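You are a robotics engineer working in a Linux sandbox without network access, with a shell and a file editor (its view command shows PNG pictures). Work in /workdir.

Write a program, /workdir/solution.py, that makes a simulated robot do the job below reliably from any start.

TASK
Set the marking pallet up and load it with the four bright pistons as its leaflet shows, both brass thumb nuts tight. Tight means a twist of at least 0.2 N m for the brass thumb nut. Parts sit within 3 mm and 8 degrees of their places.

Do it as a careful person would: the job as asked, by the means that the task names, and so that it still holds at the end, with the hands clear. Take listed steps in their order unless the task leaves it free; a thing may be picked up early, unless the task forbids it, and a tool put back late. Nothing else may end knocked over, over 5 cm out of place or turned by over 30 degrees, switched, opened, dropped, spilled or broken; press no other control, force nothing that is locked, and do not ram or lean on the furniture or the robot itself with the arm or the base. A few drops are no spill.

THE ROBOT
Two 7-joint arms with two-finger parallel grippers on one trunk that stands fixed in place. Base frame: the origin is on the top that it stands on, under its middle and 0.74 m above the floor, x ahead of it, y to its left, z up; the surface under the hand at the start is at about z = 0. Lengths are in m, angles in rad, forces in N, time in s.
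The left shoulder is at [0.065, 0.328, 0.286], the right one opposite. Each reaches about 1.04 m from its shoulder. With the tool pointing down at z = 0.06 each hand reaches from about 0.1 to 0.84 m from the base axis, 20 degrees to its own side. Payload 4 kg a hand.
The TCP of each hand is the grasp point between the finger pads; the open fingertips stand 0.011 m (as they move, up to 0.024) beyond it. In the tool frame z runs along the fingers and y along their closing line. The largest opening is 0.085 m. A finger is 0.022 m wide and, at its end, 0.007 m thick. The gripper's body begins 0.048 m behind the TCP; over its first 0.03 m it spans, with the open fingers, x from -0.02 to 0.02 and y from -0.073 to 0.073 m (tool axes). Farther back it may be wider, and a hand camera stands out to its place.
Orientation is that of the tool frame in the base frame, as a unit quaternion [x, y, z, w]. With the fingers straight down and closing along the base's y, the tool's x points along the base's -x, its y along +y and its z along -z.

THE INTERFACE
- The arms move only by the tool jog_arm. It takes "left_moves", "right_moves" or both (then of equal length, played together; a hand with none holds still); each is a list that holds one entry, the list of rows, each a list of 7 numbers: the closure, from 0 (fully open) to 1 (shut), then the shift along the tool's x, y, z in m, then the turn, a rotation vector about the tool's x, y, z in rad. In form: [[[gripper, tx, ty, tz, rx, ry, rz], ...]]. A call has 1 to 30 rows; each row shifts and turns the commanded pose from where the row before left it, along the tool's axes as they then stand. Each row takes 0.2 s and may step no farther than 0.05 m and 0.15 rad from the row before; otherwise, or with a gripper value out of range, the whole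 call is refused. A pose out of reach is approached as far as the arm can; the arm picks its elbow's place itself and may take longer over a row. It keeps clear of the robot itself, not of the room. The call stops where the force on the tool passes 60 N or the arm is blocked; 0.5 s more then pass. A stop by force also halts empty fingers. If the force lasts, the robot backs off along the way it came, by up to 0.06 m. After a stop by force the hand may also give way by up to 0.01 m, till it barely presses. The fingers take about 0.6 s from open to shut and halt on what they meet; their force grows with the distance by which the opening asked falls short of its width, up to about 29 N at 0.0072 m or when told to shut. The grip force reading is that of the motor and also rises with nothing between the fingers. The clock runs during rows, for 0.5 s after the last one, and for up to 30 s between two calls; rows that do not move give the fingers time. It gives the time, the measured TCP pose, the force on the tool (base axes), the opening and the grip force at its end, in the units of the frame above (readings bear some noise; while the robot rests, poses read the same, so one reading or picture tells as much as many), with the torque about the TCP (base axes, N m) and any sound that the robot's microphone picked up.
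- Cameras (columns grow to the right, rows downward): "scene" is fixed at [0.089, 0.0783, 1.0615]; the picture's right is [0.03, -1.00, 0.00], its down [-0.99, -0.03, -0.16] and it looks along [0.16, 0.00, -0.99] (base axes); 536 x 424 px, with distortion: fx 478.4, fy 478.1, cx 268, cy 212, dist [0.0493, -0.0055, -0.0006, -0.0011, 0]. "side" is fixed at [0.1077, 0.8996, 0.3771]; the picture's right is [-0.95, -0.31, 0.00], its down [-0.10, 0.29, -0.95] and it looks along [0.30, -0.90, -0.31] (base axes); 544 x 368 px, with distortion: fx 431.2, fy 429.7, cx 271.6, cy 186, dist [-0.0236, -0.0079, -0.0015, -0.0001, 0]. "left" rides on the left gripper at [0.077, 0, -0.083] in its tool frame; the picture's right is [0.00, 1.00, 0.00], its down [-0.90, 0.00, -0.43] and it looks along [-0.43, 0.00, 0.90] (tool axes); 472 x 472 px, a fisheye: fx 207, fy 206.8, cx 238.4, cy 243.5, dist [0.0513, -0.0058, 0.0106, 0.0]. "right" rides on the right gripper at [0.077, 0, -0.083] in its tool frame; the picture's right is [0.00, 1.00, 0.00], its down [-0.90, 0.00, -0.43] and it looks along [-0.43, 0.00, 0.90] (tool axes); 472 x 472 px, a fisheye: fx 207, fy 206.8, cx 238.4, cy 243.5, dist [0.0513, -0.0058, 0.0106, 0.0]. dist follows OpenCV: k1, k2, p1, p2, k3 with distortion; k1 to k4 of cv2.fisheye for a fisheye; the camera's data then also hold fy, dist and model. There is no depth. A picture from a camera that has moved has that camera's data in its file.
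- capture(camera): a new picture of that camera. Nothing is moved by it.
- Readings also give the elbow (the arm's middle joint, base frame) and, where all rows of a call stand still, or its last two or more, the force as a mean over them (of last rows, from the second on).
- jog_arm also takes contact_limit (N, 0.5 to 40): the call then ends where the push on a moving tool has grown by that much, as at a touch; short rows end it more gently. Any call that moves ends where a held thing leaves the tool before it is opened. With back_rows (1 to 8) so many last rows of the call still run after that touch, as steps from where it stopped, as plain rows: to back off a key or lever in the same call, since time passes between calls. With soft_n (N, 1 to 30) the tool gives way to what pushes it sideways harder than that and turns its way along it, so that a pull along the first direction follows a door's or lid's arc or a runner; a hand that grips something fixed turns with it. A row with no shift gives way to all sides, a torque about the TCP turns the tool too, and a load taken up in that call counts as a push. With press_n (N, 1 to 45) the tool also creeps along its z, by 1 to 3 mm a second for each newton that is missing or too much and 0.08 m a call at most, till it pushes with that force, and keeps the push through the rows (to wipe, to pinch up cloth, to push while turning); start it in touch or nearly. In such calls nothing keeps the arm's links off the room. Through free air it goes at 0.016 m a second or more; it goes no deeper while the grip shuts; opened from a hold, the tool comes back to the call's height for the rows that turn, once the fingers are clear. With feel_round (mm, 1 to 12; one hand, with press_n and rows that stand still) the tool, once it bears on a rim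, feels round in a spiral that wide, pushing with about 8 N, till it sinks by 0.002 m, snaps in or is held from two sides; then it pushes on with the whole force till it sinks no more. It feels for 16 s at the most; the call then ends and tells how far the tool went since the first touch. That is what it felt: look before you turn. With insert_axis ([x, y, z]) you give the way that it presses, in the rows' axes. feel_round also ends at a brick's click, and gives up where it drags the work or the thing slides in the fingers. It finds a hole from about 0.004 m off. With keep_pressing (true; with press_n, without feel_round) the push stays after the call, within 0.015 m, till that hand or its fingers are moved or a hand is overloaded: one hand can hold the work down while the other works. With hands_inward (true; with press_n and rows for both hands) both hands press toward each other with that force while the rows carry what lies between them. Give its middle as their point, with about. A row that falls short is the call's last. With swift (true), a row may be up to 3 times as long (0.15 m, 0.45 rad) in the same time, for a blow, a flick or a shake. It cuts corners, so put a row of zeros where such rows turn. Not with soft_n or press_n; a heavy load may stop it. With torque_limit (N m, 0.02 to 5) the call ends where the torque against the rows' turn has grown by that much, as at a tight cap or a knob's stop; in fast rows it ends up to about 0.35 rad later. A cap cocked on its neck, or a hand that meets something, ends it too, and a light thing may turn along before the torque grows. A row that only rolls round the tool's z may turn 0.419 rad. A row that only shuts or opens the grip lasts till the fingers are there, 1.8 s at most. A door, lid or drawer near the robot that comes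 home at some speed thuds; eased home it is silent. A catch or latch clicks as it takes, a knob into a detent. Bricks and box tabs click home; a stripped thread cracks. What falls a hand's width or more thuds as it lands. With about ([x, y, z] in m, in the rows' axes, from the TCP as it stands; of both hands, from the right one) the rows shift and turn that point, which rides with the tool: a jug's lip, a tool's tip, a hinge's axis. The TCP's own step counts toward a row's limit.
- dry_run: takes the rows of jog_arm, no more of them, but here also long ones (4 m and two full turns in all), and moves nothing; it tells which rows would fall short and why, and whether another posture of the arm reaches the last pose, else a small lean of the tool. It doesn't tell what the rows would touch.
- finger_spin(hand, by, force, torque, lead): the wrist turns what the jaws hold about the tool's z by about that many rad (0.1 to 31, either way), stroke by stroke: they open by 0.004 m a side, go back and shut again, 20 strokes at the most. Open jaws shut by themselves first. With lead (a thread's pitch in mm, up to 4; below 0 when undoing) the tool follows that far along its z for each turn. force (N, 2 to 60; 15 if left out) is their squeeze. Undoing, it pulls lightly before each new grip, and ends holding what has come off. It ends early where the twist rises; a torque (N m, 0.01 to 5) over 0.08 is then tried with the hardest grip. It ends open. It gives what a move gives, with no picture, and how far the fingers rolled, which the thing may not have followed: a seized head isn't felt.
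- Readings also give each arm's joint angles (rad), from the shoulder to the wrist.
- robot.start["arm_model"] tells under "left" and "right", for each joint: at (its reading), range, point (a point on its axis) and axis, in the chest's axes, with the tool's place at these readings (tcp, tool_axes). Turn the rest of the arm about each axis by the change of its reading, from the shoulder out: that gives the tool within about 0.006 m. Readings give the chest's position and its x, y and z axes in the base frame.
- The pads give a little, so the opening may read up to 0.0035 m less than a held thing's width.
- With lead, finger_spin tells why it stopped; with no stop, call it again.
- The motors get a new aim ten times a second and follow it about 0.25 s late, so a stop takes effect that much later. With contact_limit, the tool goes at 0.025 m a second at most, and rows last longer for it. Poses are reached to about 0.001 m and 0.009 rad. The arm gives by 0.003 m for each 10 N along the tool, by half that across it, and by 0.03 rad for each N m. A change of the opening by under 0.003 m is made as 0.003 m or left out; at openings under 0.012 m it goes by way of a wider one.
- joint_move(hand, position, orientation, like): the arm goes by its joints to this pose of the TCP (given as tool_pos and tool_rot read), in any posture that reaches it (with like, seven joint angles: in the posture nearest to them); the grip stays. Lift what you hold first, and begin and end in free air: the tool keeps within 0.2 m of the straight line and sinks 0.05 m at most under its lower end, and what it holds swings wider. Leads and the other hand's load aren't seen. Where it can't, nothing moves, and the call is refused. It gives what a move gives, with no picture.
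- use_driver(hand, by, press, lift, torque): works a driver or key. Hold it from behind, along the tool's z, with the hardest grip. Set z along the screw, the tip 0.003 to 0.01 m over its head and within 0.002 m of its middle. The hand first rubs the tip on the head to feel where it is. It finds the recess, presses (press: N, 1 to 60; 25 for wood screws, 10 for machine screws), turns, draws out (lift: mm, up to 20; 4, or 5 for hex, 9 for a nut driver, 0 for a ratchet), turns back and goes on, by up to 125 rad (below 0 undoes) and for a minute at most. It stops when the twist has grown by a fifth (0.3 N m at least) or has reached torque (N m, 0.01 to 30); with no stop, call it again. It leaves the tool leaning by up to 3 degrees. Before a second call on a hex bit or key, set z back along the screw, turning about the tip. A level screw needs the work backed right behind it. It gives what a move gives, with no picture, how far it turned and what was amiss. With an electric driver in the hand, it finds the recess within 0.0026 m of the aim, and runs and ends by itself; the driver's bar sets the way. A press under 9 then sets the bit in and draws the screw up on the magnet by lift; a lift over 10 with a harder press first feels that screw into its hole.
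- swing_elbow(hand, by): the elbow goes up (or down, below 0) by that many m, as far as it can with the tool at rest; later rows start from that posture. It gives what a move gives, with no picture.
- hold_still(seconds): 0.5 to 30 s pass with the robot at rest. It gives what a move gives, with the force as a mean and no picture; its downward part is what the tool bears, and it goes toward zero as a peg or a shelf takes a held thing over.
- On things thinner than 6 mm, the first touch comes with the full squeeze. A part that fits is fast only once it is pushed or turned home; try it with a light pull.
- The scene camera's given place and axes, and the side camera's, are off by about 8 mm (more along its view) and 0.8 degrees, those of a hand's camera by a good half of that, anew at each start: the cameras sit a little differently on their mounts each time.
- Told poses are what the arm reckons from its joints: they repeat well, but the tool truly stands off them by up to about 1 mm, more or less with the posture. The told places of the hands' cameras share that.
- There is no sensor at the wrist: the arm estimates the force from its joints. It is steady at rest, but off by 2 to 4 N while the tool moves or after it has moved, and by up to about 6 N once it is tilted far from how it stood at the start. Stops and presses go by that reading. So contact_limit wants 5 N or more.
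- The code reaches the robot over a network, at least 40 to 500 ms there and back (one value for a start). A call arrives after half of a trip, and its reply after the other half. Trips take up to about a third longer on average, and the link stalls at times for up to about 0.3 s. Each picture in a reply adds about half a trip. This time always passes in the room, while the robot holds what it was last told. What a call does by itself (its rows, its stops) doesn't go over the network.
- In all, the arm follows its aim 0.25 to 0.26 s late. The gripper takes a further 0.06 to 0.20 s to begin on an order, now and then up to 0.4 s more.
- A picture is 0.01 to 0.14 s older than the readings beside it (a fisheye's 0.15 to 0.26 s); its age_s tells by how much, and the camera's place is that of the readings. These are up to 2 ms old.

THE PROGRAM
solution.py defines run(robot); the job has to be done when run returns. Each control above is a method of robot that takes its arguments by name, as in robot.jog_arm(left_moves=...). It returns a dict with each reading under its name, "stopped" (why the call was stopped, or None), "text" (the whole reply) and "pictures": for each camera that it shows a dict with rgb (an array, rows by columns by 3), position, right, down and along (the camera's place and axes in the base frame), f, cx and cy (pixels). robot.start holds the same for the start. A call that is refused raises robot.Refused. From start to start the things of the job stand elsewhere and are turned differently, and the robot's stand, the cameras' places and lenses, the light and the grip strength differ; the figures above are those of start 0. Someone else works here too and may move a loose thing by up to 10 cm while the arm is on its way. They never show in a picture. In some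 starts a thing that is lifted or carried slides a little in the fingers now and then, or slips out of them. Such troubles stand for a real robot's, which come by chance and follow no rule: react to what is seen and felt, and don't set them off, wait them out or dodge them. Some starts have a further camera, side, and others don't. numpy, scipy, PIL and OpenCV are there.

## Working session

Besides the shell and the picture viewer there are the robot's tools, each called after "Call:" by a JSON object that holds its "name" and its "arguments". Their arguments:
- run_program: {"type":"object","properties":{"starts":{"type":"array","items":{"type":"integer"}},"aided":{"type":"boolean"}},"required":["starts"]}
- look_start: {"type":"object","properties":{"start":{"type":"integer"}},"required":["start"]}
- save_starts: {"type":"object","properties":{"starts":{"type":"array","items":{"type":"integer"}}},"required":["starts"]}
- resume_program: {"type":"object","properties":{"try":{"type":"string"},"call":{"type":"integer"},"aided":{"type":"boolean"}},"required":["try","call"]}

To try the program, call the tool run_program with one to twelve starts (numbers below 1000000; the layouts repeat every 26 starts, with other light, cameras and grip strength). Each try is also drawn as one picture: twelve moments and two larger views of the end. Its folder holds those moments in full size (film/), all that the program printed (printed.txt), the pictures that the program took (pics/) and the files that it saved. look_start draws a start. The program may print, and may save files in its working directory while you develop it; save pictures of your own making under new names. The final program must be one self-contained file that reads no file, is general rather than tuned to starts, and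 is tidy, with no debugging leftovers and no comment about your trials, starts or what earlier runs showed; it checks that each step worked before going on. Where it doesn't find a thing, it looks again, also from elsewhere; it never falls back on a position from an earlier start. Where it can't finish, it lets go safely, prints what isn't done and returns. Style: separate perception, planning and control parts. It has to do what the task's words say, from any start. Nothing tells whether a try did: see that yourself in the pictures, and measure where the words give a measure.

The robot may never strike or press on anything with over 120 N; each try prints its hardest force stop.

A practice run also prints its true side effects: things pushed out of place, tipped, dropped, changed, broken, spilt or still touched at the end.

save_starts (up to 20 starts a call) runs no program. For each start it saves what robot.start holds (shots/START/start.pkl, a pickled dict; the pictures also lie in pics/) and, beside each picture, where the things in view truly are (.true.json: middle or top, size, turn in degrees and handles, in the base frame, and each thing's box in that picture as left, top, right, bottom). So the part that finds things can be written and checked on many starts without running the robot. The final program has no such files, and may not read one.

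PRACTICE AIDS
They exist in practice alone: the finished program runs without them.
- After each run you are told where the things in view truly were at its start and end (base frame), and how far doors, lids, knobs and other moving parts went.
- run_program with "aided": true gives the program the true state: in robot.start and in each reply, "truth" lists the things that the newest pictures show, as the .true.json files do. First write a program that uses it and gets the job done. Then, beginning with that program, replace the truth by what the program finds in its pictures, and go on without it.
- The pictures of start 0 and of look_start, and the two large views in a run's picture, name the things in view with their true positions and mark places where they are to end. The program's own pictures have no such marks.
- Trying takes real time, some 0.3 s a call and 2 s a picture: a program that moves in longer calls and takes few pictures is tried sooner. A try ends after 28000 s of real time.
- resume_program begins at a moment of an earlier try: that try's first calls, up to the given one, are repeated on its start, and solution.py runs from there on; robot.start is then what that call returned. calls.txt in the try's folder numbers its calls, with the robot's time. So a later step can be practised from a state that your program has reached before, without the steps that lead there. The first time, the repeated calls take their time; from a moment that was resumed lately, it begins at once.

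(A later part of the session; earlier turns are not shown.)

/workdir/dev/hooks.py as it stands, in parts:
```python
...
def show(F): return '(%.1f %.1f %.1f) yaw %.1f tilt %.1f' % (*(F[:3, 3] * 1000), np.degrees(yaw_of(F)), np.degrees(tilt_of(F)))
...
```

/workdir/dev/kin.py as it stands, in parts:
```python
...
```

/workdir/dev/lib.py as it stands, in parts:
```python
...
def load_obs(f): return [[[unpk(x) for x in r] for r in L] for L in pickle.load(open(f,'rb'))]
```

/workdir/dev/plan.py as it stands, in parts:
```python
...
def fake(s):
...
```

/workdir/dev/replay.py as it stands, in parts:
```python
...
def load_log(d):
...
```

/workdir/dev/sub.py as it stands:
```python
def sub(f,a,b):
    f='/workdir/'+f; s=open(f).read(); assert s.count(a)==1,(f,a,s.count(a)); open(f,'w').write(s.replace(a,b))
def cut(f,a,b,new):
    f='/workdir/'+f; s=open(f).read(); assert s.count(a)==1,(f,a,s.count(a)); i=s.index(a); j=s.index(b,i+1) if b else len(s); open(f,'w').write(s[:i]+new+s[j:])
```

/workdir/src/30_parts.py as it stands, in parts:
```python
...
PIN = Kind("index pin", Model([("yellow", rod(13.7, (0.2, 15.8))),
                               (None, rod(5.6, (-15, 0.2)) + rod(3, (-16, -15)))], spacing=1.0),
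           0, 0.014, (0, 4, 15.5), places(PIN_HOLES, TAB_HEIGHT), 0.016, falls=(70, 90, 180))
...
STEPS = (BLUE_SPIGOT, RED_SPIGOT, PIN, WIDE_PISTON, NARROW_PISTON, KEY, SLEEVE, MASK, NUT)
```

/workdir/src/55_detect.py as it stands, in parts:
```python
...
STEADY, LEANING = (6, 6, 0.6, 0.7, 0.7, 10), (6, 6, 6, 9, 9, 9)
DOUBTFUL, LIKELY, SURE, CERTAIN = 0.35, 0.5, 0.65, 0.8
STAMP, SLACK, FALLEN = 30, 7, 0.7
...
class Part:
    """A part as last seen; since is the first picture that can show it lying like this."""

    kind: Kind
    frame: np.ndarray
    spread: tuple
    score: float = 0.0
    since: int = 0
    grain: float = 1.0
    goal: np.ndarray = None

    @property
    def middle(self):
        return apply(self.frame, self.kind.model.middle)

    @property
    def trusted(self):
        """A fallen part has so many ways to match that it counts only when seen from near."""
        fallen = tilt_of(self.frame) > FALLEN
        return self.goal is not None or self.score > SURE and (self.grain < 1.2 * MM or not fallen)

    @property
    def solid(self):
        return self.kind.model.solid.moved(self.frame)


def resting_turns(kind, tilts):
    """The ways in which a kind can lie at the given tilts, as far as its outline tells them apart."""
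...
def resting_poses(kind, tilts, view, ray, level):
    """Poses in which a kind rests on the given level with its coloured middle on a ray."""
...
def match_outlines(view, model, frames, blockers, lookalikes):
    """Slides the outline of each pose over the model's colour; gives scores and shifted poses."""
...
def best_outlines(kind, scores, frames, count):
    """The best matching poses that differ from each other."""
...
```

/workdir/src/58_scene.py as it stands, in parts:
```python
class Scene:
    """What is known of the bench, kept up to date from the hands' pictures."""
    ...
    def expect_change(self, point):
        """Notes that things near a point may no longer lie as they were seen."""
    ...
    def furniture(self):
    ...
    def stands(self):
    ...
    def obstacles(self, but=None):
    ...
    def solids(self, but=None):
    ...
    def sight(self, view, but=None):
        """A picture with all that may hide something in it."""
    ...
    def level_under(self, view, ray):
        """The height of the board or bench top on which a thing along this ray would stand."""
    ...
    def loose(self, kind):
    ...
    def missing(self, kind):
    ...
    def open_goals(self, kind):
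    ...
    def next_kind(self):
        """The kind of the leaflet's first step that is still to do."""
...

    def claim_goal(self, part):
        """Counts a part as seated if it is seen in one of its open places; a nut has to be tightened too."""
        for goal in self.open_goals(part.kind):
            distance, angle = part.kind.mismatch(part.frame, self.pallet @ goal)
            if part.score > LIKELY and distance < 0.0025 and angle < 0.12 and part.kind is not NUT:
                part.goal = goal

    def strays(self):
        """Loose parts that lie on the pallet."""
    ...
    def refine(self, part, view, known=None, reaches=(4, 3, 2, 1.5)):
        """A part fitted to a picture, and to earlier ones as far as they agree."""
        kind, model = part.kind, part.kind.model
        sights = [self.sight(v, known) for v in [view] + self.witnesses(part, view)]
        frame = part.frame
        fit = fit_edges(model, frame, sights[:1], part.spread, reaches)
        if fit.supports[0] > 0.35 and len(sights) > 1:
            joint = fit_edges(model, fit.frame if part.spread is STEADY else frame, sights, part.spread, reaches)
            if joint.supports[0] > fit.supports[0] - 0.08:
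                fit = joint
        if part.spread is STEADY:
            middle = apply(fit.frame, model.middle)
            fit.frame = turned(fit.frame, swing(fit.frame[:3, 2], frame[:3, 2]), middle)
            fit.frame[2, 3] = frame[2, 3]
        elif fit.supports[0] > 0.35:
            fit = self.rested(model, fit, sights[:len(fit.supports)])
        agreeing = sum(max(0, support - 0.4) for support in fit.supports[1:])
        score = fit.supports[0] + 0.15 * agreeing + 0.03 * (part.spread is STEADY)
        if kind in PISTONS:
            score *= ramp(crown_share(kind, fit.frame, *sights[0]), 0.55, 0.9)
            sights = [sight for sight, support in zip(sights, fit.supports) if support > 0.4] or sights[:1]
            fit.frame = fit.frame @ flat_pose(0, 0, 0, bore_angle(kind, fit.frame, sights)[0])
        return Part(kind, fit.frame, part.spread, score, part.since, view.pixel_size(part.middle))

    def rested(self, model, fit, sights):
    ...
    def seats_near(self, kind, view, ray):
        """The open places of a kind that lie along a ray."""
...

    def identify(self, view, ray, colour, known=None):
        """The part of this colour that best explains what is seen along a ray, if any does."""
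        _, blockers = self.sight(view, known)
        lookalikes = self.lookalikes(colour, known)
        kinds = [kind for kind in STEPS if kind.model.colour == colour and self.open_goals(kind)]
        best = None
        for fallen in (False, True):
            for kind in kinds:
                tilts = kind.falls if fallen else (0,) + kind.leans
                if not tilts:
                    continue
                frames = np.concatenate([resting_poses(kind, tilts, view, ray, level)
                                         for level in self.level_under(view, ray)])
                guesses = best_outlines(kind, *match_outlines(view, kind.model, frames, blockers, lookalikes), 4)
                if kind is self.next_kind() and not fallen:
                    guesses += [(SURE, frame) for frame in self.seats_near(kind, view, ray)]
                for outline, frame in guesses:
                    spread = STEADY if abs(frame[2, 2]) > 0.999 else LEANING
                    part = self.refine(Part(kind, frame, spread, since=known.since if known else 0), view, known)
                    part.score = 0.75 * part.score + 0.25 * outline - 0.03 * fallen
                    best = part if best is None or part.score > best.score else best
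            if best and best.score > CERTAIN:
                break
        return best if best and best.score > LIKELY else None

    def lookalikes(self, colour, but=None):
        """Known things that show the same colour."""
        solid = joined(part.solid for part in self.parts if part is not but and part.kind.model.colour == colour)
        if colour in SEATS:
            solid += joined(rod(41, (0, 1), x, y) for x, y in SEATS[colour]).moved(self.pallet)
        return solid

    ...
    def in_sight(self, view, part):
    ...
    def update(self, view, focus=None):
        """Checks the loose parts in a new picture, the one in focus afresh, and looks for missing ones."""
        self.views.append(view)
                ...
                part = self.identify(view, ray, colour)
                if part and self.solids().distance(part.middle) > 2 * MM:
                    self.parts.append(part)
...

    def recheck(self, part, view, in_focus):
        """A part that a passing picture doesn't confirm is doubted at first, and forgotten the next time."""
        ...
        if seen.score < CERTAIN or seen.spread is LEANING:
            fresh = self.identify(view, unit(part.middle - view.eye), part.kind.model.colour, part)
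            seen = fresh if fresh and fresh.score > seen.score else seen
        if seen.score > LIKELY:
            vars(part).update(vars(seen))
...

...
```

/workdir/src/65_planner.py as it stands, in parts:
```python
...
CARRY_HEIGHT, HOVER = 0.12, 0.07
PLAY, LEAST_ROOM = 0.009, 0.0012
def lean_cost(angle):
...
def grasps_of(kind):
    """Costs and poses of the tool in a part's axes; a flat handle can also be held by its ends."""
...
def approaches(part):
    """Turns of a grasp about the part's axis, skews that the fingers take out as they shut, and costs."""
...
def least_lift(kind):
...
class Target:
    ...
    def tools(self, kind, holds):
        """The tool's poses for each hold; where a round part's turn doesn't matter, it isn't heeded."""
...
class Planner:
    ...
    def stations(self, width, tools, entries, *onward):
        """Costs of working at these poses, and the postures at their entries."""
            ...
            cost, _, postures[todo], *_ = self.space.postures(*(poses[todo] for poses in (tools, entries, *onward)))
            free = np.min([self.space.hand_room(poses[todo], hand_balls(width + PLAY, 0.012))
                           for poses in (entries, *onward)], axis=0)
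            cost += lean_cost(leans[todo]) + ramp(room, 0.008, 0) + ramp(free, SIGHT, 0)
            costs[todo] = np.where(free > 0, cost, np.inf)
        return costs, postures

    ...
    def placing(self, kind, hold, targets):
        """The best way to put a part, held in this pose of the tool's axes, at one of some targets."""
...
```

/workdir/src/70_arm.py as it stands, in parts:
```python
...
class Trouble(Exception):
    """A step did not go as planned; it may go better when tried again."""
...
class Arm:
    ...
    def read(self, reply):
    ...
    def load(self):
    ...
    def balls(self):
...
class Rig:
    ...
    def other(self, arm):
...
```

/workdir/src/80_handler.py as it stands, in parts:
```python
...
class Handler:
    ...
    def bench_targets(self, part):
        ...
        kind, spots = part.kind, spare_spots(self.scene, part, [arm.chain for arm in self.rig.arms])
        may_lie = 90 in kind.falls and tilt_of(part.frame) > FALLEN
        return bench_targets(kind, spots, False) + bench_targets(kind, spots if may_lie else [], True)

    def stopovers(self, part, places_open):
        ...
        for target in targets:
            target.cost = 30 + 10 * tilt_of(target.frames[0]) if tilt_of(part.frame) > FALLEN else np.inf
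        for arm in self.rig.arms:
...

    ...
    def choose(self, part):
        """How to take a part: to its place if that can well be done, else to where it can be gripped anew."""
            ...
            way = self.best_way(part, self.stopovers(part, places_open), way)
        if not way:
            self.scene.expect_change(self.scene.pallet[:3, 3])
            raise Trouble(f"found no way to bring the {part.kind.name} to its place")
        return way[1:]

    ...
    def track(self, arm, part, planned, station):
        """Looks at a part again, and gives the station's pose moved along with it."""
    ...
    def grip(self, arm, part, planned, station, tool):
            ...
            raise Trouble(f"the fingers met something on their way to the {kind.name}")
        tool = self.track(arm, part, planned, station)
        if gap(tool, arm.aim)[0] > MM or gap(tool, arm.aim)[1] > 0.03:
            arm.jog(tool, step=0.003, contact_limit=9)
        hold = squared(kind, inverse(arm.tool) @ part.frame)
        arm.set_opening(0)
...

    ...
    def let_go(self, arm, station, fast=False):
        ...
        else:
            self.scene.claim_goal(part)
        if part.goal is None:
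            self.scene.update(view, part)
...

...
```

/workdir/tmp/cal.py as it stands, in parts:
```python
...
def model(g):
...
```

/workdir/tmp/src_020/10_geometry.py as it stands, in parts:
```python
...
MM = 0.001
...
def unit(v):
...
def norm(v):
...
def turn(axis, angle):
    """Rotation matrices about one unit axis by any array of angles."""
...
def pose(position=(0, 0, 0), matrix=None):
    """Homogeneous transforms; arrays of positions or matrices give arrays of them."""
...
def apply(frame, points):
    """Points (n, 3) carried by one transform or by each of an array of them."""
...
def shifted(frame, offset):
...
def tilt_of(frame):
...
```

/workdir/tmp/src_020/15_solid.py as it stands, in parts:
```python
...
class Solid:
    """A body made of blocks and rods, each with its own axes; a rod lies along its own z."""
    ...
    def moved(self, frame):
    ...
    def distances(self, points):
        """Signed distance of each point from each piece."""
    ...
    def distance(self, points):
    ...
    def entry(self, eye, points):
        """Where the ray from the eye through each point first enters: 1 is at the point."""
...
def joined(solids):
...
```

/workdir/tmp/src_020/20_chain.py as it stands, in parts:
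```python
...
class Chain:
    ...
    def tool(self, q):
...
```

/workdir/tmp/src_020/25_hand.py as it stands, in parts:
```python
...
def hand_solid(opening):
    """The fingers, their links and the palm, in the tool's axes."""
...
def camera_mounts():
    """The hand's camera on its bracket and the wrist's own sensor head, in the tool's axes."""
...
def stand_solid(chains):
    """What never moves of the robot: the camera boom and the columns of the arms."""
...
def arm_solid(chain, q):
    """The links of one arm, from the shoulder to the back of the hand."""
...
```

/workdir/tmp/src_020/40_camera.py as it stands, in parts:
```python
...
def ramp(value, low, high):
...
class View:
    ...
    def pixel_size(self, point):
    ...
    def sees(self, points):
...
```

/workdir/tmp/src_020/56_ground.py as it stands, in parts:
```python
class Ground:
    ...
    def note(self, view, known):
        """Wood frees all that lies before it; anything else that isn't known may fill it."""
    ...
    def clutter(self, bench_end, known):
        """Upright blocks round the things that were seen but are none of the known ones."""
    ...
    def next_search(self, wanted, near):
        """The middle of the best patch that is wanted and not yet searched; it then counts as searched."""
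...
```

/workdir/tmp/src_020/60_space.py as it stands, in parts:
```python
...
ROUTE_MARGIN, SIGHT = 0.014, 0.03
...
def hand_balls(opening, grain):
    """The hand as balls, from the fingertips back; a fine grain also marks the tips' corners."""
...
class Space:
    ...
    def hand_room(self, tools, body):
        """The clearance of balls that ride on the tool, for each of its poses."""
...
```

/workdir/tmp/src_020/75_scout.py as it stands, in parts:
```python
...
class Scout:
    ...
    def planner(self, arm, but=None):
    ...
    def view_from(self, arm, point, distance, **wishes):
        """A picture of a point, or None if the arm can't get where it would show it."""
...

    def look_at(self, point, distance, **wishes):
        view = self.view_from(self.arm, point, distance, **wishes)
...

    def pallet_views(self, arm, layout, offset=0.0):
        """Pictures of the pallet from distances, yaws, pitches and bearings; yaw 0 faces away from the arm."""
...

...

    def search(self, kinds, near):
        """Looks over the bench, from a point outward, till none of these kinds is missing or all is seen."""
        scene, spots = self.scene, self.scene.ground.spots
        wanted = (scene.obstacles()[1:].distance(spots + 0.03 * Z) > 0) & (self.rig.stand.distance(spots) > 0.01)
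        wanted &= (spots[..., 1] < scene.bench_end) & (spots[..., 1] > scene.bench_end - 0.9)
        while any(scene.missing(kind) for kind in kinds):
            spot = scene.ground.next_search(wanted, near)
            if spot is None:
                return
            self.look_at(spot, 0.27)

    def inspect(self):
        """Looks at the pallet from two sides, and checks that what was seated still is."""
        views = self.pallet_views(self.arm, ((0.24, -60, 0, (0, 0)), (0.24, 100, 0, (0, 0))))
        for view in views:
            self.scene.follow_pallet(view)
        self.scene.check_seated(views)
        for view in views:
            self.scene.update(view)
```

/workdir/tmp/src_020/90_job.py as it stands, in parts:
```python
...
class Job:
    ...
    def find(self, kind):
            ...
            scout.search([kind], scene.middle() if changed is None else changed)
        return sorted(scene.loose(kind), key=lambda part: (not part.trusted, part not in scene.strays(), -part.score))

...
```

View /workdir/tmp/a.png

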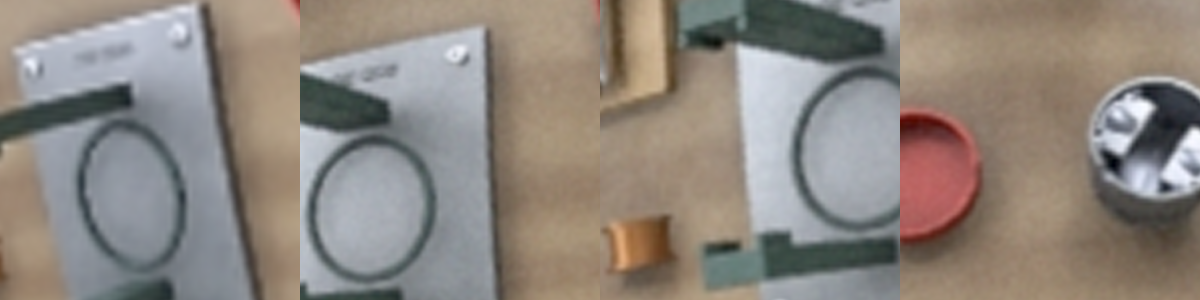

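```bash
cd /workdir && grep -v "held sup\|pallet sup" runs/020_start4/printed.txt | awk '/#267 /,/#312 /' | cut -c1-220; tail -12 runs/020_start4/printed.txt | cut -c1-250
```

```text
  #267 capture
     seated index pin (282.5 15.2 5.8) yaw 118.8 tilt 91.9 sc 0.76 gr 0.89 S vs release d [ 0.  -0.3  0.4] r [-0.1  0.2 -0. ] vs goal 
     focus index pin (282.4 15.2 5.8) yaw 118.8 tilt 91.9 sc 0.79 gr 0.87 S d [-0.  -0.  -0.2] r [0. 0. 0.]
  #268 l jog_a  [297.5  25.3 149.4] e[-1.2  0.4  0.3] F[ 0.4  1.1 -1.6] op 22.9 t 715 
== STATE 268 index pin
== PICK index pin (282.4 15.2 5.8) yaw 118.8 tilt 91.9 sc 0.79 gr 0.87 S left cost 6.0 pitch 40 goal 0.4s
  #269 l joint  [351.8  54.2  69.3] e F[ 1.3 -0.3 -5.1] op 22.9 t 728 
  #270 l jog_a  [351.8  54.1  69.2] e[ 0.3 -0.   0.2] F[ 1.3 -0.3 -5.1] op 22.9 t 730 
  #271 capture
     focus index pin (283.5 15.1 5.8) yaw 118.8 tilt 91.9 sc 0.78 gr 0.97 S d [-0.6  0.   1. ] r [ 0.  0. -0.]
  #272 l jog_a  [352.9  54.1  69.2] e[ 0.2 -0.   0.2] F[ 1.6  0.  -4.9] op 22.9 t 732 
  #273 l jog_a {'contact_limit': 9} [304.   27.1  25. ] e[-0.7  0.  -0.8] F[ 2.8  2.6 -3.6] op 22.9 t 736 
  #274 capture
     focus index pin (297.7 23.8 7.1) yaw -59.9 tilt 89.5 sc 0.81 gr 0.65 L d [ 0.6  1.9 16.6] r [   1.  -179.3    2.2]
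  #275 l jog_a  [351.8  54.5  69.1] e[-0.9  0.4  0.1] F[ 1.   0.  -2.4] op 22.9 t 739 
the index pin is not where it was seen
== STATE 275 index pin
== PICK index pin (297.7 23.8 7.1) yaw -59.9 tilt 89.5 sc 0.81 gr 0.65 L left cost 5.3 pitch 30 goal 1.0s
  #276 l joint  [260.7  75.6 157.1] e F[ 1.4  1.5 -4.5] op 22.9 t 745 
  #277 l joint  [245.3  70.1  96.3] e F[-0.2  2.6 -1.7] op 22.9 t 754 
  #278 REFUSED joint_move it found no way there; nothing moved
  #279 l jog_a {'contact_limit': 12} [245.2  70.  126.8] e[-0.2  0.3  0.1] F[-1.   2.3 -3.8] op 22.9 t 756 
  #280 REFUSED joint_move it found no way there; nothing moved
  #281 l jog_a {'contact_limit': 12} [245.8  69.8 157.1] e[0.4 0.1 0.4] F[-1.5  2.3 -2.7] op 22.9 t 759 
  #282 REFUSED joint_move it found no way there; nothing moved
  #283 l jog_a {'contact_limit': 12} [245.2  70.5 187.1] e[-0.2  0.8  0.4] F[-3.1  1.5 -2.9] op 22.9 t 762 
found no way for the arm
== STATE 283 index pin
== PICK index pin (297.7 23.8 7.1) yaw -59.9 tilt 89.5 sc 0.81 gr 0.65 L left cost 6.6 pitch 40 goal 2.0s
  #284 l joint  [232.4 -13.9  72.4] e F[-1.4  1.8 -1. ] op 22.9 t 770 
  #285 l jog_a  [232.4 -13.9  72.5] e[-0.3 -0.1  0.2] F[-1.4  1.8 -1. ] op 22.9 t 771 
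  #286 capture
     focus index pin (297.8 23.9 7.7) yaw -59.8 tilt 90.7 sc 1.02 gr 0.93 L d [-0.   0.6 -0.2] r [ 1.2  0.1 -0. ]
  #287 l jog_a  [231.5 -14.2  71.7] e[-0.2  0.3  0.4] F[-1.   2.4 -1.3] op 22.9 t 773 
  #288 l jog_a {'contact_limit': 9} [249.2  -5.   56.8] e[-29.3 -17.7  29.9] F[0.4 2.5 2.5] op 22.9 t 776 stopped in row 8: TOUCH
  #289 l jog_a  [231.6 -14.8  71.7] e[-0.1 -0.3  0.4] F[1.5 1.9 0. ] op 22.9 t 777 
the fingers met something on their way to the index pin
== STATE 289 index pin
== PICK index pin (297.8 23.9 7.7) yaw -59.8 tilt 90.7 sc 1.02 gr 0.93 L left cost 8.1 pitch 30 goal 3.1s
  #290 l joint  [228.3 -13.3  91.7] e F[-0.8  1.   0.1] op 22.9 t 785 
  #291 REFUSED joint_move it found no way there; nothing moved
  #292 l jog_a {'contact_limit': 12} [228.3 -13.1 121.7] e[-0.   0.4  0.2] F[-0.1  1.1 -0.3] op 22.9 t 788 
  #293 REFUSED joint_move it found no way there; nothing moved
  #294 l jog_a {'contact_limit': 12} [228.2 -12.8 150.8] e[-0.1  0.7 -0.7] F[-0.3  1.3 -1.2] op 22.9 t 791 
  #295 REFUSED joint_move it found no way there; nothing moved
  #296 l jog_a {'contact_limit': 12} [228.1 -12.7 180.8] e[-0.2  0.8 -0.7] F[ 0.1  2.6 -0.4] op 22.9 t 794 
found no way for the arm
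== STATE 296 index pin
== PICK index pin (297.8 23.9 7.7) yaw -59.8 tilt 90.7 sc 1.02 gr 0.93 L left cost 9.7 pitch 40 goal 4.6s
  #297 l joint  [231.6 -14.5  71.1] e F[-1.5  0.9  0.6] op 22.9 t 803 
  #298 l jog_a  [231.5 -14.5  71.1] e[-0.2  0.  -0.2] F[-1.5  1.   0.6] op 39.7 t 805 
  #299 capture
     focus index pin (297.7 23.8 7.3) yaw -59.8 tilt 91.5 sc 1.05 gr 0.93 L d [-0.  -0.4  0.2] r [ 0.9  0.  -0. ]
  #300 l jog_a  [230.6 -15.2  69.8] e[-0.2 -0.1  0.1] F[-1.2  1.2  0.4] op 39.7 t 807 
  #301 l jog_a {'contact_limit': 9} [243.3  -7.8  60.1] e[-34.9 -20.3  33.9] F[-1.8  1.4  2.7] op 39.7 t 809 stopped in row 6: TOUCH
  #302 l jog_a  [230.7 -14.4  69.2] e[-0.1  0.7 -0.5] F[-0.1  2.   0.2] op 39.7 t 810 
the fingers met something on their way to the index pin
== STATE 302 index pin
== PICK index pin (297.7 23.8 7.3) yaw -59.8 tilt 91.5 sc 1.05 gr 0.93 L left cost 11.3 pitch 30 goal 5.1s
  #303 l joint  [227.8 -13.8  89.7] e F[-1.8  2.8 -0.3] op 39.7 t 821 
  #304 REFUSED joint_move it found no way there; nothing moved
  #305 l jog_a {'contact_limit': 12} [227.5 -13.7 120.5] e[-0.4 -0.1  0.7] F[-2.3  0.3  0.2] op 39.7 t 824 
  #306 REFUSED joint_move it found no way there; nothing moved
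  #307 l jog_a {'contact_limit': 12} [227.2 -13.2 150. ] e[-0.7  0.4  0.2] F[-1.9 -1.   1.2] op 39.7 t 826 
  #308 REFUSED joint_move it found no way there; nothing moved
  #309 l jog_a {'contact_limit': 12} [227.2 -12.9 180.3] e[-0.7  0.7  0.5] F[-1.  -1.   0.9] op 39.7 t 829 
found no way for the arm
  #310 l joint  [412.4 156.4 256.5] e F[-0.6  2.4  0.1] op 39.7 t 832 
  #311 l joint  [452.9 411.1 362.1] e F[ 1.1  3.2 -2.7] op 39.7 t 836 
  #312 l joint  [307.6 623.9 497.3] e F[-0.7  1.6  0.8] op 39.7 t 839 
  #304 REFUSED joint_move it found no way there; nothing moved
  #305 l jog_a {'contact_limit': 12} [227.5 -13.7 120.5] e[-0.4 -0.1  0.7] F[-2.3  0.3  0.2] op 39.7 t 824 
  #306 REFUSED joint_move it found no way there; nothing moved
  #307 l jog_a {'contact_limit': 12} [227.2 -13.2 150. ] e[-0.7  0.4  0.2] F[-1.9 -1.   1.2] op 39.7 t 826 
  #308 REFUSED joint_move it found no way there; nothing moved
  #309 l jog_a {'contact_limit': 12} [227.2 -12.9 180.3] e[-0.7  0.7  0.5] F[-1.  -1.   0.9] op 39.7 t 829 
found no way for the arm
  #310 l joint  [412.4 156.4 256.5] e F[-0.6  2.4  0.1] op 39.7 t 832 
  #311 l joint  [452.9 411.1 362.1] e F[ 1.1  3.2 -2.7] op 39.7 t 836 
  #312 l joint  [307.6 623.9 497.3] e F[-0.7  1.6  0.8] op 39.7 t 839 
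Not done: 1 x index pin, 2 x wide piston, 2 x narrow piston, 1 x key, 2 x spacer sleeve, 1 x mask plate, 2 x thumb nut
real 529 s cpu 137 s calls 312
```

```bash
cd /workdir && cat > tmp/t.py <<'EOF'
exec(open('dev/replay.py').read()); exec(open('dev/lib.py').read())
L=load_log('runs/020_start4')
st=pickle.load(open('runs/020_start4/state_283.pkl','rb'))
sc=Scene(); vars(sc).update(st['scene'])
for k,F,steady,score,grain,g in st['parts']: sc.parts.append(Part(STEPS[k],F,STEADY,score,0,grain))
STAND=stand_solid(CH.values())
for n in (277,278,284,288,290,291,301):
    name,kw,r=L[n]
    if isinstance(r,str): T=pose(kw['position'],Rotation.from_quat(kw['orientation']).as_matrix()); q=np.array(kw['like'])
    else: T=pose(r['left_tool_pos'],Rotation.from_quat(r['left_tool_rot']).as_matrix()); q=np.array(r['left_joint angles'])
    print(n,name,isinstance(r,str),'tcp',T[:3,3],'x',T[:3,0],'z',T[:3,2],'q',q)
    for nm,s in (('hand',hand_solid(.023)),('cam',camera_mounts()[:2]),('head',camera_mounts()[2:]),('arm',None)):
        B=arm_solid(CH['left'],q)[1:].balls(.02) if s is None else s.moved(T).balls(.006)
        print('    ',nm,'bench %.0f'%(1000*(B[:,2]-B[:,3]).min()),'stand %.0f'%(1000*(STAND.distance(B[:,:3])-B[:,3]).min()),'parts %.0f'%(1000*(sc.solids().distance(B[:,:3])-B[:,3]).min()))
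EOF
python3 tmp/t.py; ls runs/020_start4/film; ls runs/020_start4/pics | tail -3
```

```text
277 joint_move False tcp [0.245 0.07  0.096] x [ 0.962 -0.259  0.09 ] z [ 0.255  0.726 -0.639] q [ 1.473  0.876  0.192  1.688  0.323  1.354 -1.267]
     hand bench 63 stand 125 parts 19
     cam bench 144 stand 191 parts 133
     head bench 159 stand 183 parts 153
     arm bench 172 stand 105 parts 136
278 joint_move True tcp [ 0.226 -0.018  0.059] x [0.44  0.255 0.861] z [ 0.745  0.432 -0.508] q [ 1.857  1.034  0.241  1.709  0.629  1.199 -2.663]
     hand bench 36 stand 47 parts 24
     cam bench 138 stand 95 parts 96
     head bench 162 stand 66 parts 116
     arm bench 109 stand 36 parts 64
284 joint_move False tcp [ 0.232 -0.014  0.072] x [-0.559 -0.329 -0.762] z [ 0.658  0.384 -0.648] q [ 1.58   0.883 -0.084  1.798  0.803  1.211  0.368]
     hand bench 47 stand 64 parts 42
     cam bench 52 stand 65 parts 6
     head bench 106 stand 22 parts 60
     arm bench 149 stand 62 parts 103
288 jog_arm False tcp [ 0.249 -0.005  0.057] x [-0.555 -0.328 -0.764] z [ 0.66   0.385 -0.645] q [ 1.557  0.909 -0.066  1.829  0.841  1.155  0.34 ]
     hand bench 32 stand 75 parts 34
     cam bench 36 stand 73 parts -3
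     head bench 89 stand 23 parts 43
     arm bench 133 stand 55 parts 87
290 joint_move False tcp [ 0.228 -0.013  0.092] x [ 0.509 -0.861 -0.016] z [ 0.704  0.427 -0.568] q [ 1.717  0.906  0.07   1.751  0.714  1.265 -1.117]
     hand bench 59 stand 61 parts 34
     cam bench 125 stand 121 parts 105
     head bench 136 stand 106 parts 95
     arm bench 153 stand 64 parts 107
291 joint_move True tcp [ 0.225 -0.018  0.057] x [0.423 0.246 0.872] z [ 0.754  0.438 -0.49 ] q [ 1.861  1.052  0.239  1.693  0.631  1.22  -2.671]
     hand bench 35 stand 46 parts 23
     cam bench 136 stand 93 parts 93
     head bench 159 stand 62 parts 113
     arm bench 105 stand 35 parts 60
301 jog_arm False tcp [ 0.243 -0.008  0.06 ] x [-0.546 -0.319 -0.774] z [ 0.671  0.387 -0.633] q [ 1.58   0.913 -0.063  1.815  0.831  1.18   0.344]
     hand bench 35 stand 68 parts 34
     cam bench 37 stand 69 parts -7
     head bench 90 stand 20 parts 44
     arm bench 135 stand 52 parts 89
00_0s.png
01_27s.png
02_83s.png
03_123s.png
04_153s.png
05_196s.png
06_253s.png
07_316s.png
08_395s.png
09_551s.png
10_712s.png
11_839s.png
331_left.png
345_left.json
345_left.png
```

```bash
cd /workdir && cat > dev/stats.py <<'EOF'
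"""python3 dev/stats.py runs/02* : score statistics"""
import sys,re,collections,numpy as np
S=collections.defaultdict(list)
for d in sys.argv[1:]:
    k=0; kind=''
    for l in open(d+'/printed.txt'):
        if l.startswith('== PICK'): k=0; kind=re.match(r'== PICK ([a-z ]+) \(',l)[1]
        if l.startswith('== PUT'): k=5
        if l.startswith('== INSPECT'): k=9
        m=re.match(r'\s+(focus|seated) ([a-z ]+) \(.*sc (\S+) gr (\S+)',l)
        if m:
            tag=m[1]+(str(k) if m[1]=='focus' and k<2 else 'I' if k==9 else ''); k+=m[1]=='focus' and k<2
            S[m[2],tag].append(float(m[3]))
        m=re.match(r'\s+held sup (\S+)',l)
        if m: S[kind,'held'].append(float(m[1]))
for k in sorted(S): v=np.sort(S[k]); print('%-14s %-8s n%3d'%(*k,len(v)),' '.join('%.2f'%x for x in v[:6]),' med %.2f'%np.median(v))
EOF
python3 dev/stats.py runs/020*
```

```text
blue spigot    focus0   n  6 0.84 0.90 0.92 0.93 0.94 1.00  med 0.93
blue spigot    focus1   n  6 0.77 0.78 0.80 0.86 0.95 0.99  med 0.83
blue spigot    held     n 12 0.43 0.47 0.47 0.52 0.78 0.80  med 0.81
blue spigot    seated   n  6 0.70 0.80 0.80 0.82 0.82 0.83  med 0.81
index pin      focus    n  1 0.79  med 0.79
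index pin      focus0   n 18 0.63 0.78 0.84 0.84 0.86 0.95  med 1.01
index pin      focus1   n 13 0.72 0.78 0.81 0.90 0.90 0.96  med 0.97
index pin      held     n 24 0.54 0.55 0.55 0.55 0.56 0.58  med 0.69
index pin      seated   n 12 0.69 0.73 0.74 0.75 0.76 0.78  med 0.80
index pin      seatedI  n 23 0.72 0.74 0.76 0.77 0.77 0.79  med 0.85
key            focus    n  7 0.97 0.97 0.98 0.99 0.99 1.00  med 0.99
key            focus0   n  8 0.84 0.86 0.99 0.99 0.99 1.00  med 0.99
key            focus1   n  8 0.75 0.77 0.94 0.95 0.95 0.96  med 0.95
key            held     n 16 0.77 0.85 0.85 0.86 0.88 0.89  med 0.91
key            seated   n  8 0.82 0.93 0.94 0.94 0.96 0.96  med 0.95
key            seatedI  n  2 0.75 0.78  med 0.77
mask plate     focus0   n  1 1.06  med 1.06
mask plate     focus1   n  1 0.95  med 0.95
mask plate     held     n  2 0.77 0.79  med 0.78
mask plate     seated   n  1 0.87  med 0.87
narrow piston  focus    n  1 0.43  med 0.43
narrow piston  focus0   n  7 0.88 1.04 1.04 1.07 1.08 1.09  med 1.07
narrow piston  focus1   n  5 0.92 0.93 1.01 1.04 1.10  med 1.01
narrow piston  held     n  8 0.47 0.58 0.78 0.78 0.80 0.82  med 0.79
narrow piston  seated   n  4 0.43 0.78 0.84 0.87  med 0.81
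narrow piston  seatedI  n  6 0.59 0.60 0.63 0.67 0.72 0.76  med 0.65
red spigot     focus0   n  6 0.81 0.88 0.90 0.93 1.01 1.02  med 0.92
red spigot     focus1   n  6 0.61 0.80 0.81 0.86 0.89 0.98  med 0.83
red spigot     held     n 12 0.43 0.44 0.71 0.75 0.75 0.76  med 0.77
red spigot     seated   n  6 0.68 0.76 0.76 0.77 0.78 0.83  med 0.77
red spigot     seatedI  n  6 0.43 0.44 0.80 0.81 0.84 0.85  med 0.81
spacer sleeve  focus0   n  2 0.98 1.00  med 0.99
spacer sleeve  focus1   n  2 0.97 0.97  med 0.97
spacer sleeve  held     n  4 0.82 0.85 0.87 0.90  med 0.86
spacer sleeve  seated   n  2 0.90 0.92  med 0.91
spacer sleeve  seatedI  n  4 0.91 0.93 0.93 0.96  med 0.93
thumb nut      focus0   n  3 0.89 0.90 0.91  med 0.90
thumb nut      focus1   n  3 0.90 0.93 0.94  med 0.93
thumb nut      held     n  4 0.82 0.84 0.85 0.88  med 0.84
thumb nut      seated   n  2 0.79 0.83  med 0.81
wide piston    focus0   n  5 0.96 1.01 1.03 1.08 1.11  med 1.03
wide piston    focus1   n  5 0.64 0.77 0.97 1.03 1.06  med 0.97
wide piston    held     n  8 0.73 0.81 0.81 0.81 0.83 0.84  med 0.82
wide piston    seated   n  4 0.53 0.75 0.75 0.76  med 0.75
wide piston    seatedI  n 12 0.49 0.54 0.55 0.55 0.58 0.59  med 0.61
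```

```bash
cd /workdir && cat > tmp/e.py <<'EOF'
exec(open('dev/sub.py').read())
S='src/58_scene.py'; D='src/55_detect.py'; H='src/80_handler.py'; P='src/65_planner.py'; C='src/75_scout.py'
cut(D,'    goal: np.ndarray = None\n\n    @property\n    def middle','    @property\n    def solid','''    goal: np.ndarray = None
    edges: float = 0.0

    @property
    def middle(self):
        return apply(self.frame, self.kind.model.middle)

    @property
    def fallen(self):
        return tilt_of(self.frame) > FALLEN

    @property
    def trusted(self):
        """A fallen part has so many ways to match that it counts only when seen from near."""
        return (self.goal is not None or self.score > SURE and self.grain < 1.2 * MM
                or self.score > CERTAIN and not self.fallen)

''')
sub(S,'''    def claim_goal(self, part):''','''    def claim_goal(self, part, least=LIKELY):''')
sub(S,"if part.score > LIKELY and distance < 0.0025","if part.score > least and distance < 0.0025")
sub(H,"            self.scene.claim_goal(part)\n","            self.scene.claim_goal(part, DOUBTFUL)\n")
sub(S,'''        return Part(kind, fit.frame, part.spread, score, part.since, view.pixel_size(part.middle))
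''','''        if tilt_of(fit.frame) > FALLEN:
            score -= 0.2 * ramp(abs(self.clearance(model, fit.frame, known)), 0.003, 0.01)
        return Part(kind, fit.frame, part.spread, score, part.since, view.pixel_size(part.middle), None, fit.counts[0])

    def clearance(self, model, frame, known):
        """How far a thing in this pose would float over all that could bear it, or else sink into it."""
        seated = joined(part.solid for part in self.parts if part.goal is not None and part is not known)
        return (self.room() + self.furniture() + seated).distance(apply(frame, model.hull)).min()
''')
cut(S,'    def identify(self','    def lookalikes','''    def guesses(self, kind, fallen, view, ray, known):
        """Poses of a kind, fallen or more or less upright, whose outlines match what is seen along a ray."""
        tilts, (_, blockers) = kind.falls if fallen else (0,) + kind.leans, self.sight(view, known)
        if not tilts:
            return []
        frames = np.concatenate([resting_poses(kind, tilts, view, ray, level) for level in self.level_under(view, ray)])
        matches = match_outlines(view, kind.model, frames, blockers, self.lookalikes(kind.model.colour, known))
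        seats = self.seats_near(kind, view, ray) if kind is self.next_kind() and not fallen else []
        return best_outlines(kind, *matches, 10 if fallen else 4) + [(SURE, frame) for frame in seats]

    def identify(self, view, ray, colour, known=None, tracked=None):
        """The part of this colour that best explains what is seen along a ray, if any does.

        Of two poses that fit alike, the one that accounts for more edges is the better.
        """
        kinds = [kind for kind in STEPS if kind.model.colour == colour and self.open_goals(kind)]
        found, best = [tracked] * bool(tracked), None
        for fallen in (False, True):
            for kind in kinds:
                for outline, frame in self.guesses(kind, fallen, view, ray, known):
                    spread = STEADY if abs(frame[2, 2]) > 0.999 else LEANING
                    part = self.refine(Part(kind, frame, spread, since=known.since if known else 0), view, known)
                    part.score += 0.25 * (outline - max(part.score, SURE)) * (part.score > outline) - 0.03 * fallen
                    found.append(part)
            found = [part for part in found if part.score > LIKELY]
            best = max(found, default=None, key=lambda part: part.score * (
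                1 + part.edges / max(other.edges for other in found if other.kind is part.kind)))
            if best and best.score > CERTAIN:
                break
        return best

''')
sub(S,"part.score += 0.25 * (outline - max(part.score, SURE)) * (part.score > outline) - 0.03 * fallen","part.score = 0.75 * part.score + 0.25 * outline - 0.03 * fallen")
sub(S,'''            fresh = self.identify(view, unit(part.middle - view.eye), part.kind.model.colour, part)
            seen = fresh if fresh and fresh.score > seen.score else seen
''','''            seen = self.identify(view, unit(part.middle - view.eye), part.kind.model.colour, part, seen) or seen
''')
sub(P,'''            free = np.min([self.space.hand_room(poses[todo], hand_balls(width + PLAY, 0.012))
                           for poses in (entries, *onward)], axis=0)
            cost += lean_cost(leans[todo]) + ramp(room, 0.008, 0) + ramp(free, SIGHT, 0)
            costs[todo] = np.where(free > 0, cost, np.inf)
''','''            todo, room, cost = (values[np.isfinite(cost)] for values in (todo, room, cost))
        if len(todo):
            ends = np.array([poses[todo] for poses in (entries, *onward)])
            free = self.space.hand_room(ends, hand_balls(width + PLAY, 0.012)).min(axis=0)
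            for share in (0.15, 0.35, 0.65):
                room = np.minimum(room, self.space.hand_room(ends + (1 - share) * (tools[todo] - ends), body).min(axis=0))
            cost += lean_cost(leans[todo]) + ramp(room, 0.008, 0) + ramp(free, SIGHT, 0)
            costs[todo] = np.where((free > 0) & (room > LEAST_ROOM), cost, np.inf)
''')
sub(H,"may_lie = 90 in kind.falls and tilt_of(part.frame) > FALLEN","may_lie = 90 in kind.falls and part.fallen")
sub(H,"if tilt_of(part.frame) > FALLEN else np.inf","if part.fallen else np.inf")
sub(H,'''        tool = self.track(arm, part, planned, station)
        hover =''','''        tool = self.track(arm, part, planned, station)
        if not part.trusted:
            raise Trouble(f"what was taken for a {part.kind.name} does not look like one from near")
        hover =''')
cut(C,'    def search(self','    def inspect','''    def search(self, kinds, near):
        """Looks at doubtful parts and over the bench, from a point outward, till none of some kinds is missing."""
        scene, spots, checked = self.scene, self.scene.ground.spots, []
        wanted = (scene.obstacles()[1:].distance(spots + 0.03 * Z) > 0) & (self.rig.stand.distance(spots) > 0.01)
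        wanted &= (spots[..., 1] < scene.bench_end) & (spots[..., 1] > scene.bench_end - 0.9)
        while missing := [kind for kind in kinds if scene.missing(kind)]:
            doubtful = [part for part in scene.parts if part.kind in missing and not part.trusted
                        and part.score - 0.3 * norm(part.middle - near) > LIKELY
                        and all(norm(part.middle - point) > 0.04 for point in checked)]
            if doubtful:
                part = max(doubtful, key=lambda p: p.score)
                checked.append(part.middle)
                self.look_at(part.middle, 0.17, part)
            elif (spot := scene.ground.next_search(wanted, near)) is not None:
                self.look_at(spot, 0.27)
            else:
                return

''')
cut(C,'    def look_at(self','    def pallet_views','''    def look_at(self, point, distance, focus=None):
        view = self.view_from(self.arm, point, distance)
        if view:
            self.scene.update(view, focus if focus and self.scene.in_sight(view, focus) else None)

''')
sub('src/90_job.py','''return sorted(scene.loose(kind), key=lambda part: (not part.trusted, part not in scene.strays(), -part.score))''',
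'''parts = [part for part in scene.loose(kind) if part.trusted or part.score > LIKELY and not part.fallen]
        return sorted(parts, key=lambda part: (not part.trusted, part not in scene.strays(), -part.score))''')
EOF
python3 tmp/e.py; git -C /workdir status >/dev/null 2>&1 || true
cat > tmp/t.py <<'EOF'
exec(open('dev/lib.py').read())
rows=load_obs('tmp/pin4.pkl')[0]
st=pickle.load(open(sorted(glob.glob('runs/020_start4/state_*'))[3],'rb'))
def mk():
    sc=Scene(); vars(sc).update(st['scene']); return sc
def desc(p):
    a=p.frame[:3,2]; return '%s (%.0f %.0f %.0f) tilt %.0f dir %.0f sc %.2f'%(p.kind.name[:5],*(p.middle*1000),np.degrees(tilt_of(p.frame)),np.degrees(np.arctan2(a[1],a[0])),p.score)
sc=mk(); sc2=mk()
for (n,F),v,b in rows:
    v.blockers=b
    c=np.array([.532,.468,.010]) if n<245 else np.array([.537,.468,.007]) if n<260 else np.array([.291,.020,.007])
    if n in(248,267): sc.views=[]
    sc.views.append(v); sc2.views=[v]
    if v.sees(c) and v.pixel_size(c)<.0022 and b.entry(v.eye,c)>1:
        t=time.time(); p=sc.identify(v,unit(c-v.eye),'yellow'); t=time.time()-t
        q=sc2.identify(v,unit(c-v.eye),'yellow')
        print(n,'%.2f'%(v.pixel_size(c)*1000),p and desc(p),' | single ',q and desc(q),'%.1fs'%t)
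EOF
python3 tmp/t.py
```

```text
20 1.37 index (532 468 10) tilt 72 dir -5 sc 0.77  | single  index (532 468 10) tilt 72 dir -5 sc 0.77 0.4s
23 1.72 index (530 469 16) tilt 52 dir 0 sc 0.74  | single  index (530 469 16) tilt 52 dir 0 sc 0.74 0.9s
30 1.53 index (532 468 10) tilt 74 dir -3 sc 0.80  | single  index (531 468 9) tilt 73 dir -3 sc 0.75 0.9s
62 1.68 index (508 467 32) tilt 57 dir -178 sc 0.83  | single  index (504 467 35) tilt 58 dir -179 sc 0.80 1.0s
129 1.76 index (512 495 33) tilt 63 dir 131 sc 0.68  | single  index (532 470 11) tilt 67 dir 21 sc 0.68 1.1s
201 0.97 index (532 468 10) tilt 74 dir -4 sc 0.80  | single  index (530 467 9) tilt 75 dir -3 sc 0.74 0.8s
204 1.28 index (532 468 10) tilt 73 dir -3 sc 0.81  | single  index (532 468 10) tilt 71 dir -2 sc 0.73 0.9s
207 1.66 index (531 468 16) tilt 54 dir 2 sc 0.71  | single  index (531 468 16) tilt 54 dir 2 sc 0.71 1.2s
222 1.44 index (538 469 24) tilt 0 dir 107 sc 0.81  | single  index (539 469 24) tilt 0 dir -92 sc 0.81 0.2s
244 0.98 index (532 468 11) tilt 70 dir -3 sc 0.86  | single  index (532 467 8) tilt 78 dir -5 sc 0.76 1.0s
248 0.97 index (537 468 7) tilt 89 dir -2 sc 0.82  | single  index (537 468 7) tilt 89 dir -2 sc 0.82 0.4s
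251 0.96 index (537 468 7) tilt 90 dir -3 sc 0.84  | single  index (537 468 7) tilt 91 dir -4 sc 0.81 0.8s
254 0.67 index (537 468 7) tilt 90 dir -2 sc 0.72  | single  index (537 468 7) tilt 93 dir -3 sc 0.69 0.7s
267 0.86 index (290 20 7) tilt 90 dir -150 sc 0.76  | single  index (290 20 7) tilt 90 dir -150 sc 0.76 0.3s
271 0.96 index (291 20 7) tilt 89 dir -150 sc 0.74  | single  index (291 20 7) tilt 89 dir -150 sc 0.74 0.3s
274 0.66 index (291 20 7) tilt 90 dir -150 sc 0.80  | single  index (291 20 7) tilt 89 dir -150 sc 0.78 0.8s
286 0.94 index (291 20 8) tilt 91 dir -150 sc 0.94  | single  index (291 20 7) tilt 94 dir -149 sc 0.86 0.6s
```

```bash
cd /workdir && cat > tmp/t.py <<'EOF'
import sys; sys.argv=sys.argv[:1]
exec(open('dev/plan.py').read())
sc,scout,h=fake(4)
st=pickle.load(open('runs/020_start4/state_198.pkl','rb'))
vars(sc).update(st['scene']); vars(sc.ground).update(st['ground']); sc.clutter=Solid(**st['clutter']); sc.parts=[]
for k,F,steady,score,grain,g in st['parts']: sc.parts.append(Part(STEPS[k],F,STEADY,score,0,grain,STEPS[k].goals[g[0]] if g else None))
def lying(c,tilt,d): 
    R=turn(Z,np.radians(d))@turn(Y,np.radians(tilt)); return pose(np.array(c)*MM-R@PIN.model.middle,R)
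p=sc.loose(PIN)[0]; print(len(sc.loose(PIN)),show(p.frame))
for G in (lying((532,468,10.2),72,-3),lying((537,468,7),90,-3)):
    p.frame=G; p.goal=None
    for _ in range(3):
        t=time.time()
        try: arm,s,T=h.choose(p)
        except Trouble as e: print(e,time.time()-t); break
        d=scout.planner(arm,p).placing(PIN,s.hold,T); p.frame=d.tool@d.hold
        print(arm.side,'%.1f'%s.cost,'pitch %.0f'%(180-np.degrees(tilt_of(s.hold))),'lean %.0f %.0f'%(180-np.degrees(tilt_of(s.tool)),180-np.degrees(tilt_of(d.tool))),show(p.frame),p.frame[:3,2],d.target.cost,d.target.goal is not None,'%.0fs'%(time.time()-t))
        if d.target.goal is not None: break
EOF
ls runs/020_start4/state*; python3 tmp/t.py
```

```text
runs/020_start4/state_037.pkl
runs/020_start4/state_059.pkl
runs/020_start4/state_079.pkl
runs/020_start4/state_102.pkl
runs/020_start4/state_126.pkl
runs/020_start4/state_152.pkl
runs/020_start4/state_175.pkl
runs/020_start4/state_198.pkl
runs/020_start4/state_201.pkl
runs/020_start4/state_244.pkl
runs/020_start4/state_248.pkl
runs/020_start4/state_268.pkl
runs/020_start4/state_275.pkl
runs/020_start4/state_283.pkl
runs/020_start4/state_289.pkl
runs/020_start4/state_296.pkl
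runs/020_start4/state_302.pkl
2 (517.3 452.6 33.0) yaw -36.0 tilt 42.4
left 12.3 pitch 90 lean 18 0 (284.3 14.3 6.9) yaw 45.0 tilt 90.0 [0.707 0.707 0.   ] 9.447063887726303 False 13s
left 6.8 pitch 50 lean 40 50 (280.1 311.6 24.0) yaw -77.2 tilt 0.0 [-0. -0.  1.] 0.0 True 1s
found no way to bring the index pin to its place 11.005791425704956
```

```bash
cd /workdir && cat > tmp/t2.py <<'EOF'
src=open('tmp/t.py').read(); exec(src[:src.index('for G in')])
p.frame=lying((537,468,7),90,-3)
pl=scout.planner(scout.arm,p); spins,skews,extra=approaches(p)
out=[]
for c,g in grasps_of(PIN):
    tools=p.frame@spins@g
    room=pl.space.hand_room(tools,hand_balls(.014+PLAY,0)); i=np.argmax(room)
    cost,_=pl.stations(.014,tools,tools@pose(-HOVER*Z),shifted(tools,least_lift(PIN)*Z))
    out.append((room[i],c,180-np.degrees(tilt_of(g)),g[:3,3]*1000,cost.min(),tools[i]))
for o in sorted(out,key=lambda o:-o[0])[:8]: print(o[:5])
T=sorted(out,key=lambda o:-o[0])[0][5]; B=hand_balls(.014+PLAY,0); P=apply(T,B[:,:3]); D=pl.space.solid.distances(P)-B[:,3:]; i,j=np.unravel_index(D.argmin(),D.shape); print(P[i],B[i],vars(pl.space.solid[j:j+1]))
EOF
python3 tmp/t2.py
```

```text
2 (517.3 452.6 33.0) yaw -36.0 tilt 42.4
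(np.float64(-0.0003482775493366154), np.float64(1.0016666666666667), np.float64(89.99999999999999), array([-22.984,   0.   ,   2.75 ]), np.float64(inf))
(np.float64(-0.00036300669755126927), np.float64(1.2100000000000002), np.float64(72.0), array([-24.022,   0.   ,  10.195]), np.float64(inf))
(np.float64(-0.000896008029378545), np.float64(0.9976666666666666), np.float64(89.99999999999999), array([-20.984,   0.   ,   2.75 ]), np.float64(inf))
(np.float64(-0.0009442100088297399), np.float64(0.9936666666666666), np.float64(89.99999999999999), array([-18.984,   0.   ,   2.75 ]), np.float64(inf))
(np.float64(-0.0012104653843718048), np.float64(0.9896666666666666), np.float64(89.99999999999999), array([-16.984,   0.   ,   2.75 ]), np.float64(inf))
(np.float64(-0.0022174889731666064), np.float64(0.9856666666666666), np.float64(89.99999999999999), array([-14.984,   0.   ,   2.75 ]), np.float64(inf))
(np.float64(-0.0023404856656052825), np.float64(1.0016666666666667), np.float64(89.99999999999999), array([22.984,  0.   ,  2.75 ]), np.float64(inf))
(np.float64(-0.002656539335081618), np.float64(0.769), np.float64(120.0), array([-18.155,   0.   ,  -4.773]), np.float64(inf))
[0.542 0.456 0.009] [-0.011 -0.011  0.024  0.   ] {'centre': array([[0.568, 0.45 , 0.017]]), 'axes': array([[[-0.009,  0.471, -0.882],
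        [-0.999, -0.033, -0.007],
        [-0.033,  0.882,  0.471]]]), 'half': array([[0.022, 0.022, 0.019]]), 'round': array([ True])}
```

```bash
cd /workdir && cat > tmp/e.py <<'EOF'
exec(open('dev/sub.py').read())
S='src/58_scene.py'; H='src/80_handler.py'
cut(S,'                if part and self.solids().distance','    def recheck','''                if part and (self.solids() + self.stands()).distance(part.middle) > 2 * MM:
                    self.parts.append(part)
                    self.claim_goal(part)
        self.parts = [part for part in self.parts if part.trusted or self.missing(part.kind)]
        fixed = self.furniture() + self.stands()
        self.ground.note(view, fixed + joined(part.solid for part in self.parts if part.trusted))
        self.clutter = self.ground.clutter(self.bench_end, fixed + self.solids())

''')
sub(H,'''        if not way:
            self.scene.expect_change(self.scene.pallet[:3, 3])''','''        if not way:
            self.scout.look_at(part.middle, 0.17, part)
            self.scene.expect_change(self.scene.pallet[:3, 3])''')
EOF
python3 tmp/e.py
python3 build.py dev; (OMP_NUM_THREADS=1 nohup python3 dev/plan.py 0 1 2 3 5 7 8 9 10 11 12 13 14 15 16 17 18 20 21 22 23 24 > tmp/k1.txt 2>&1 &)
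```

```text
2626 lines
```

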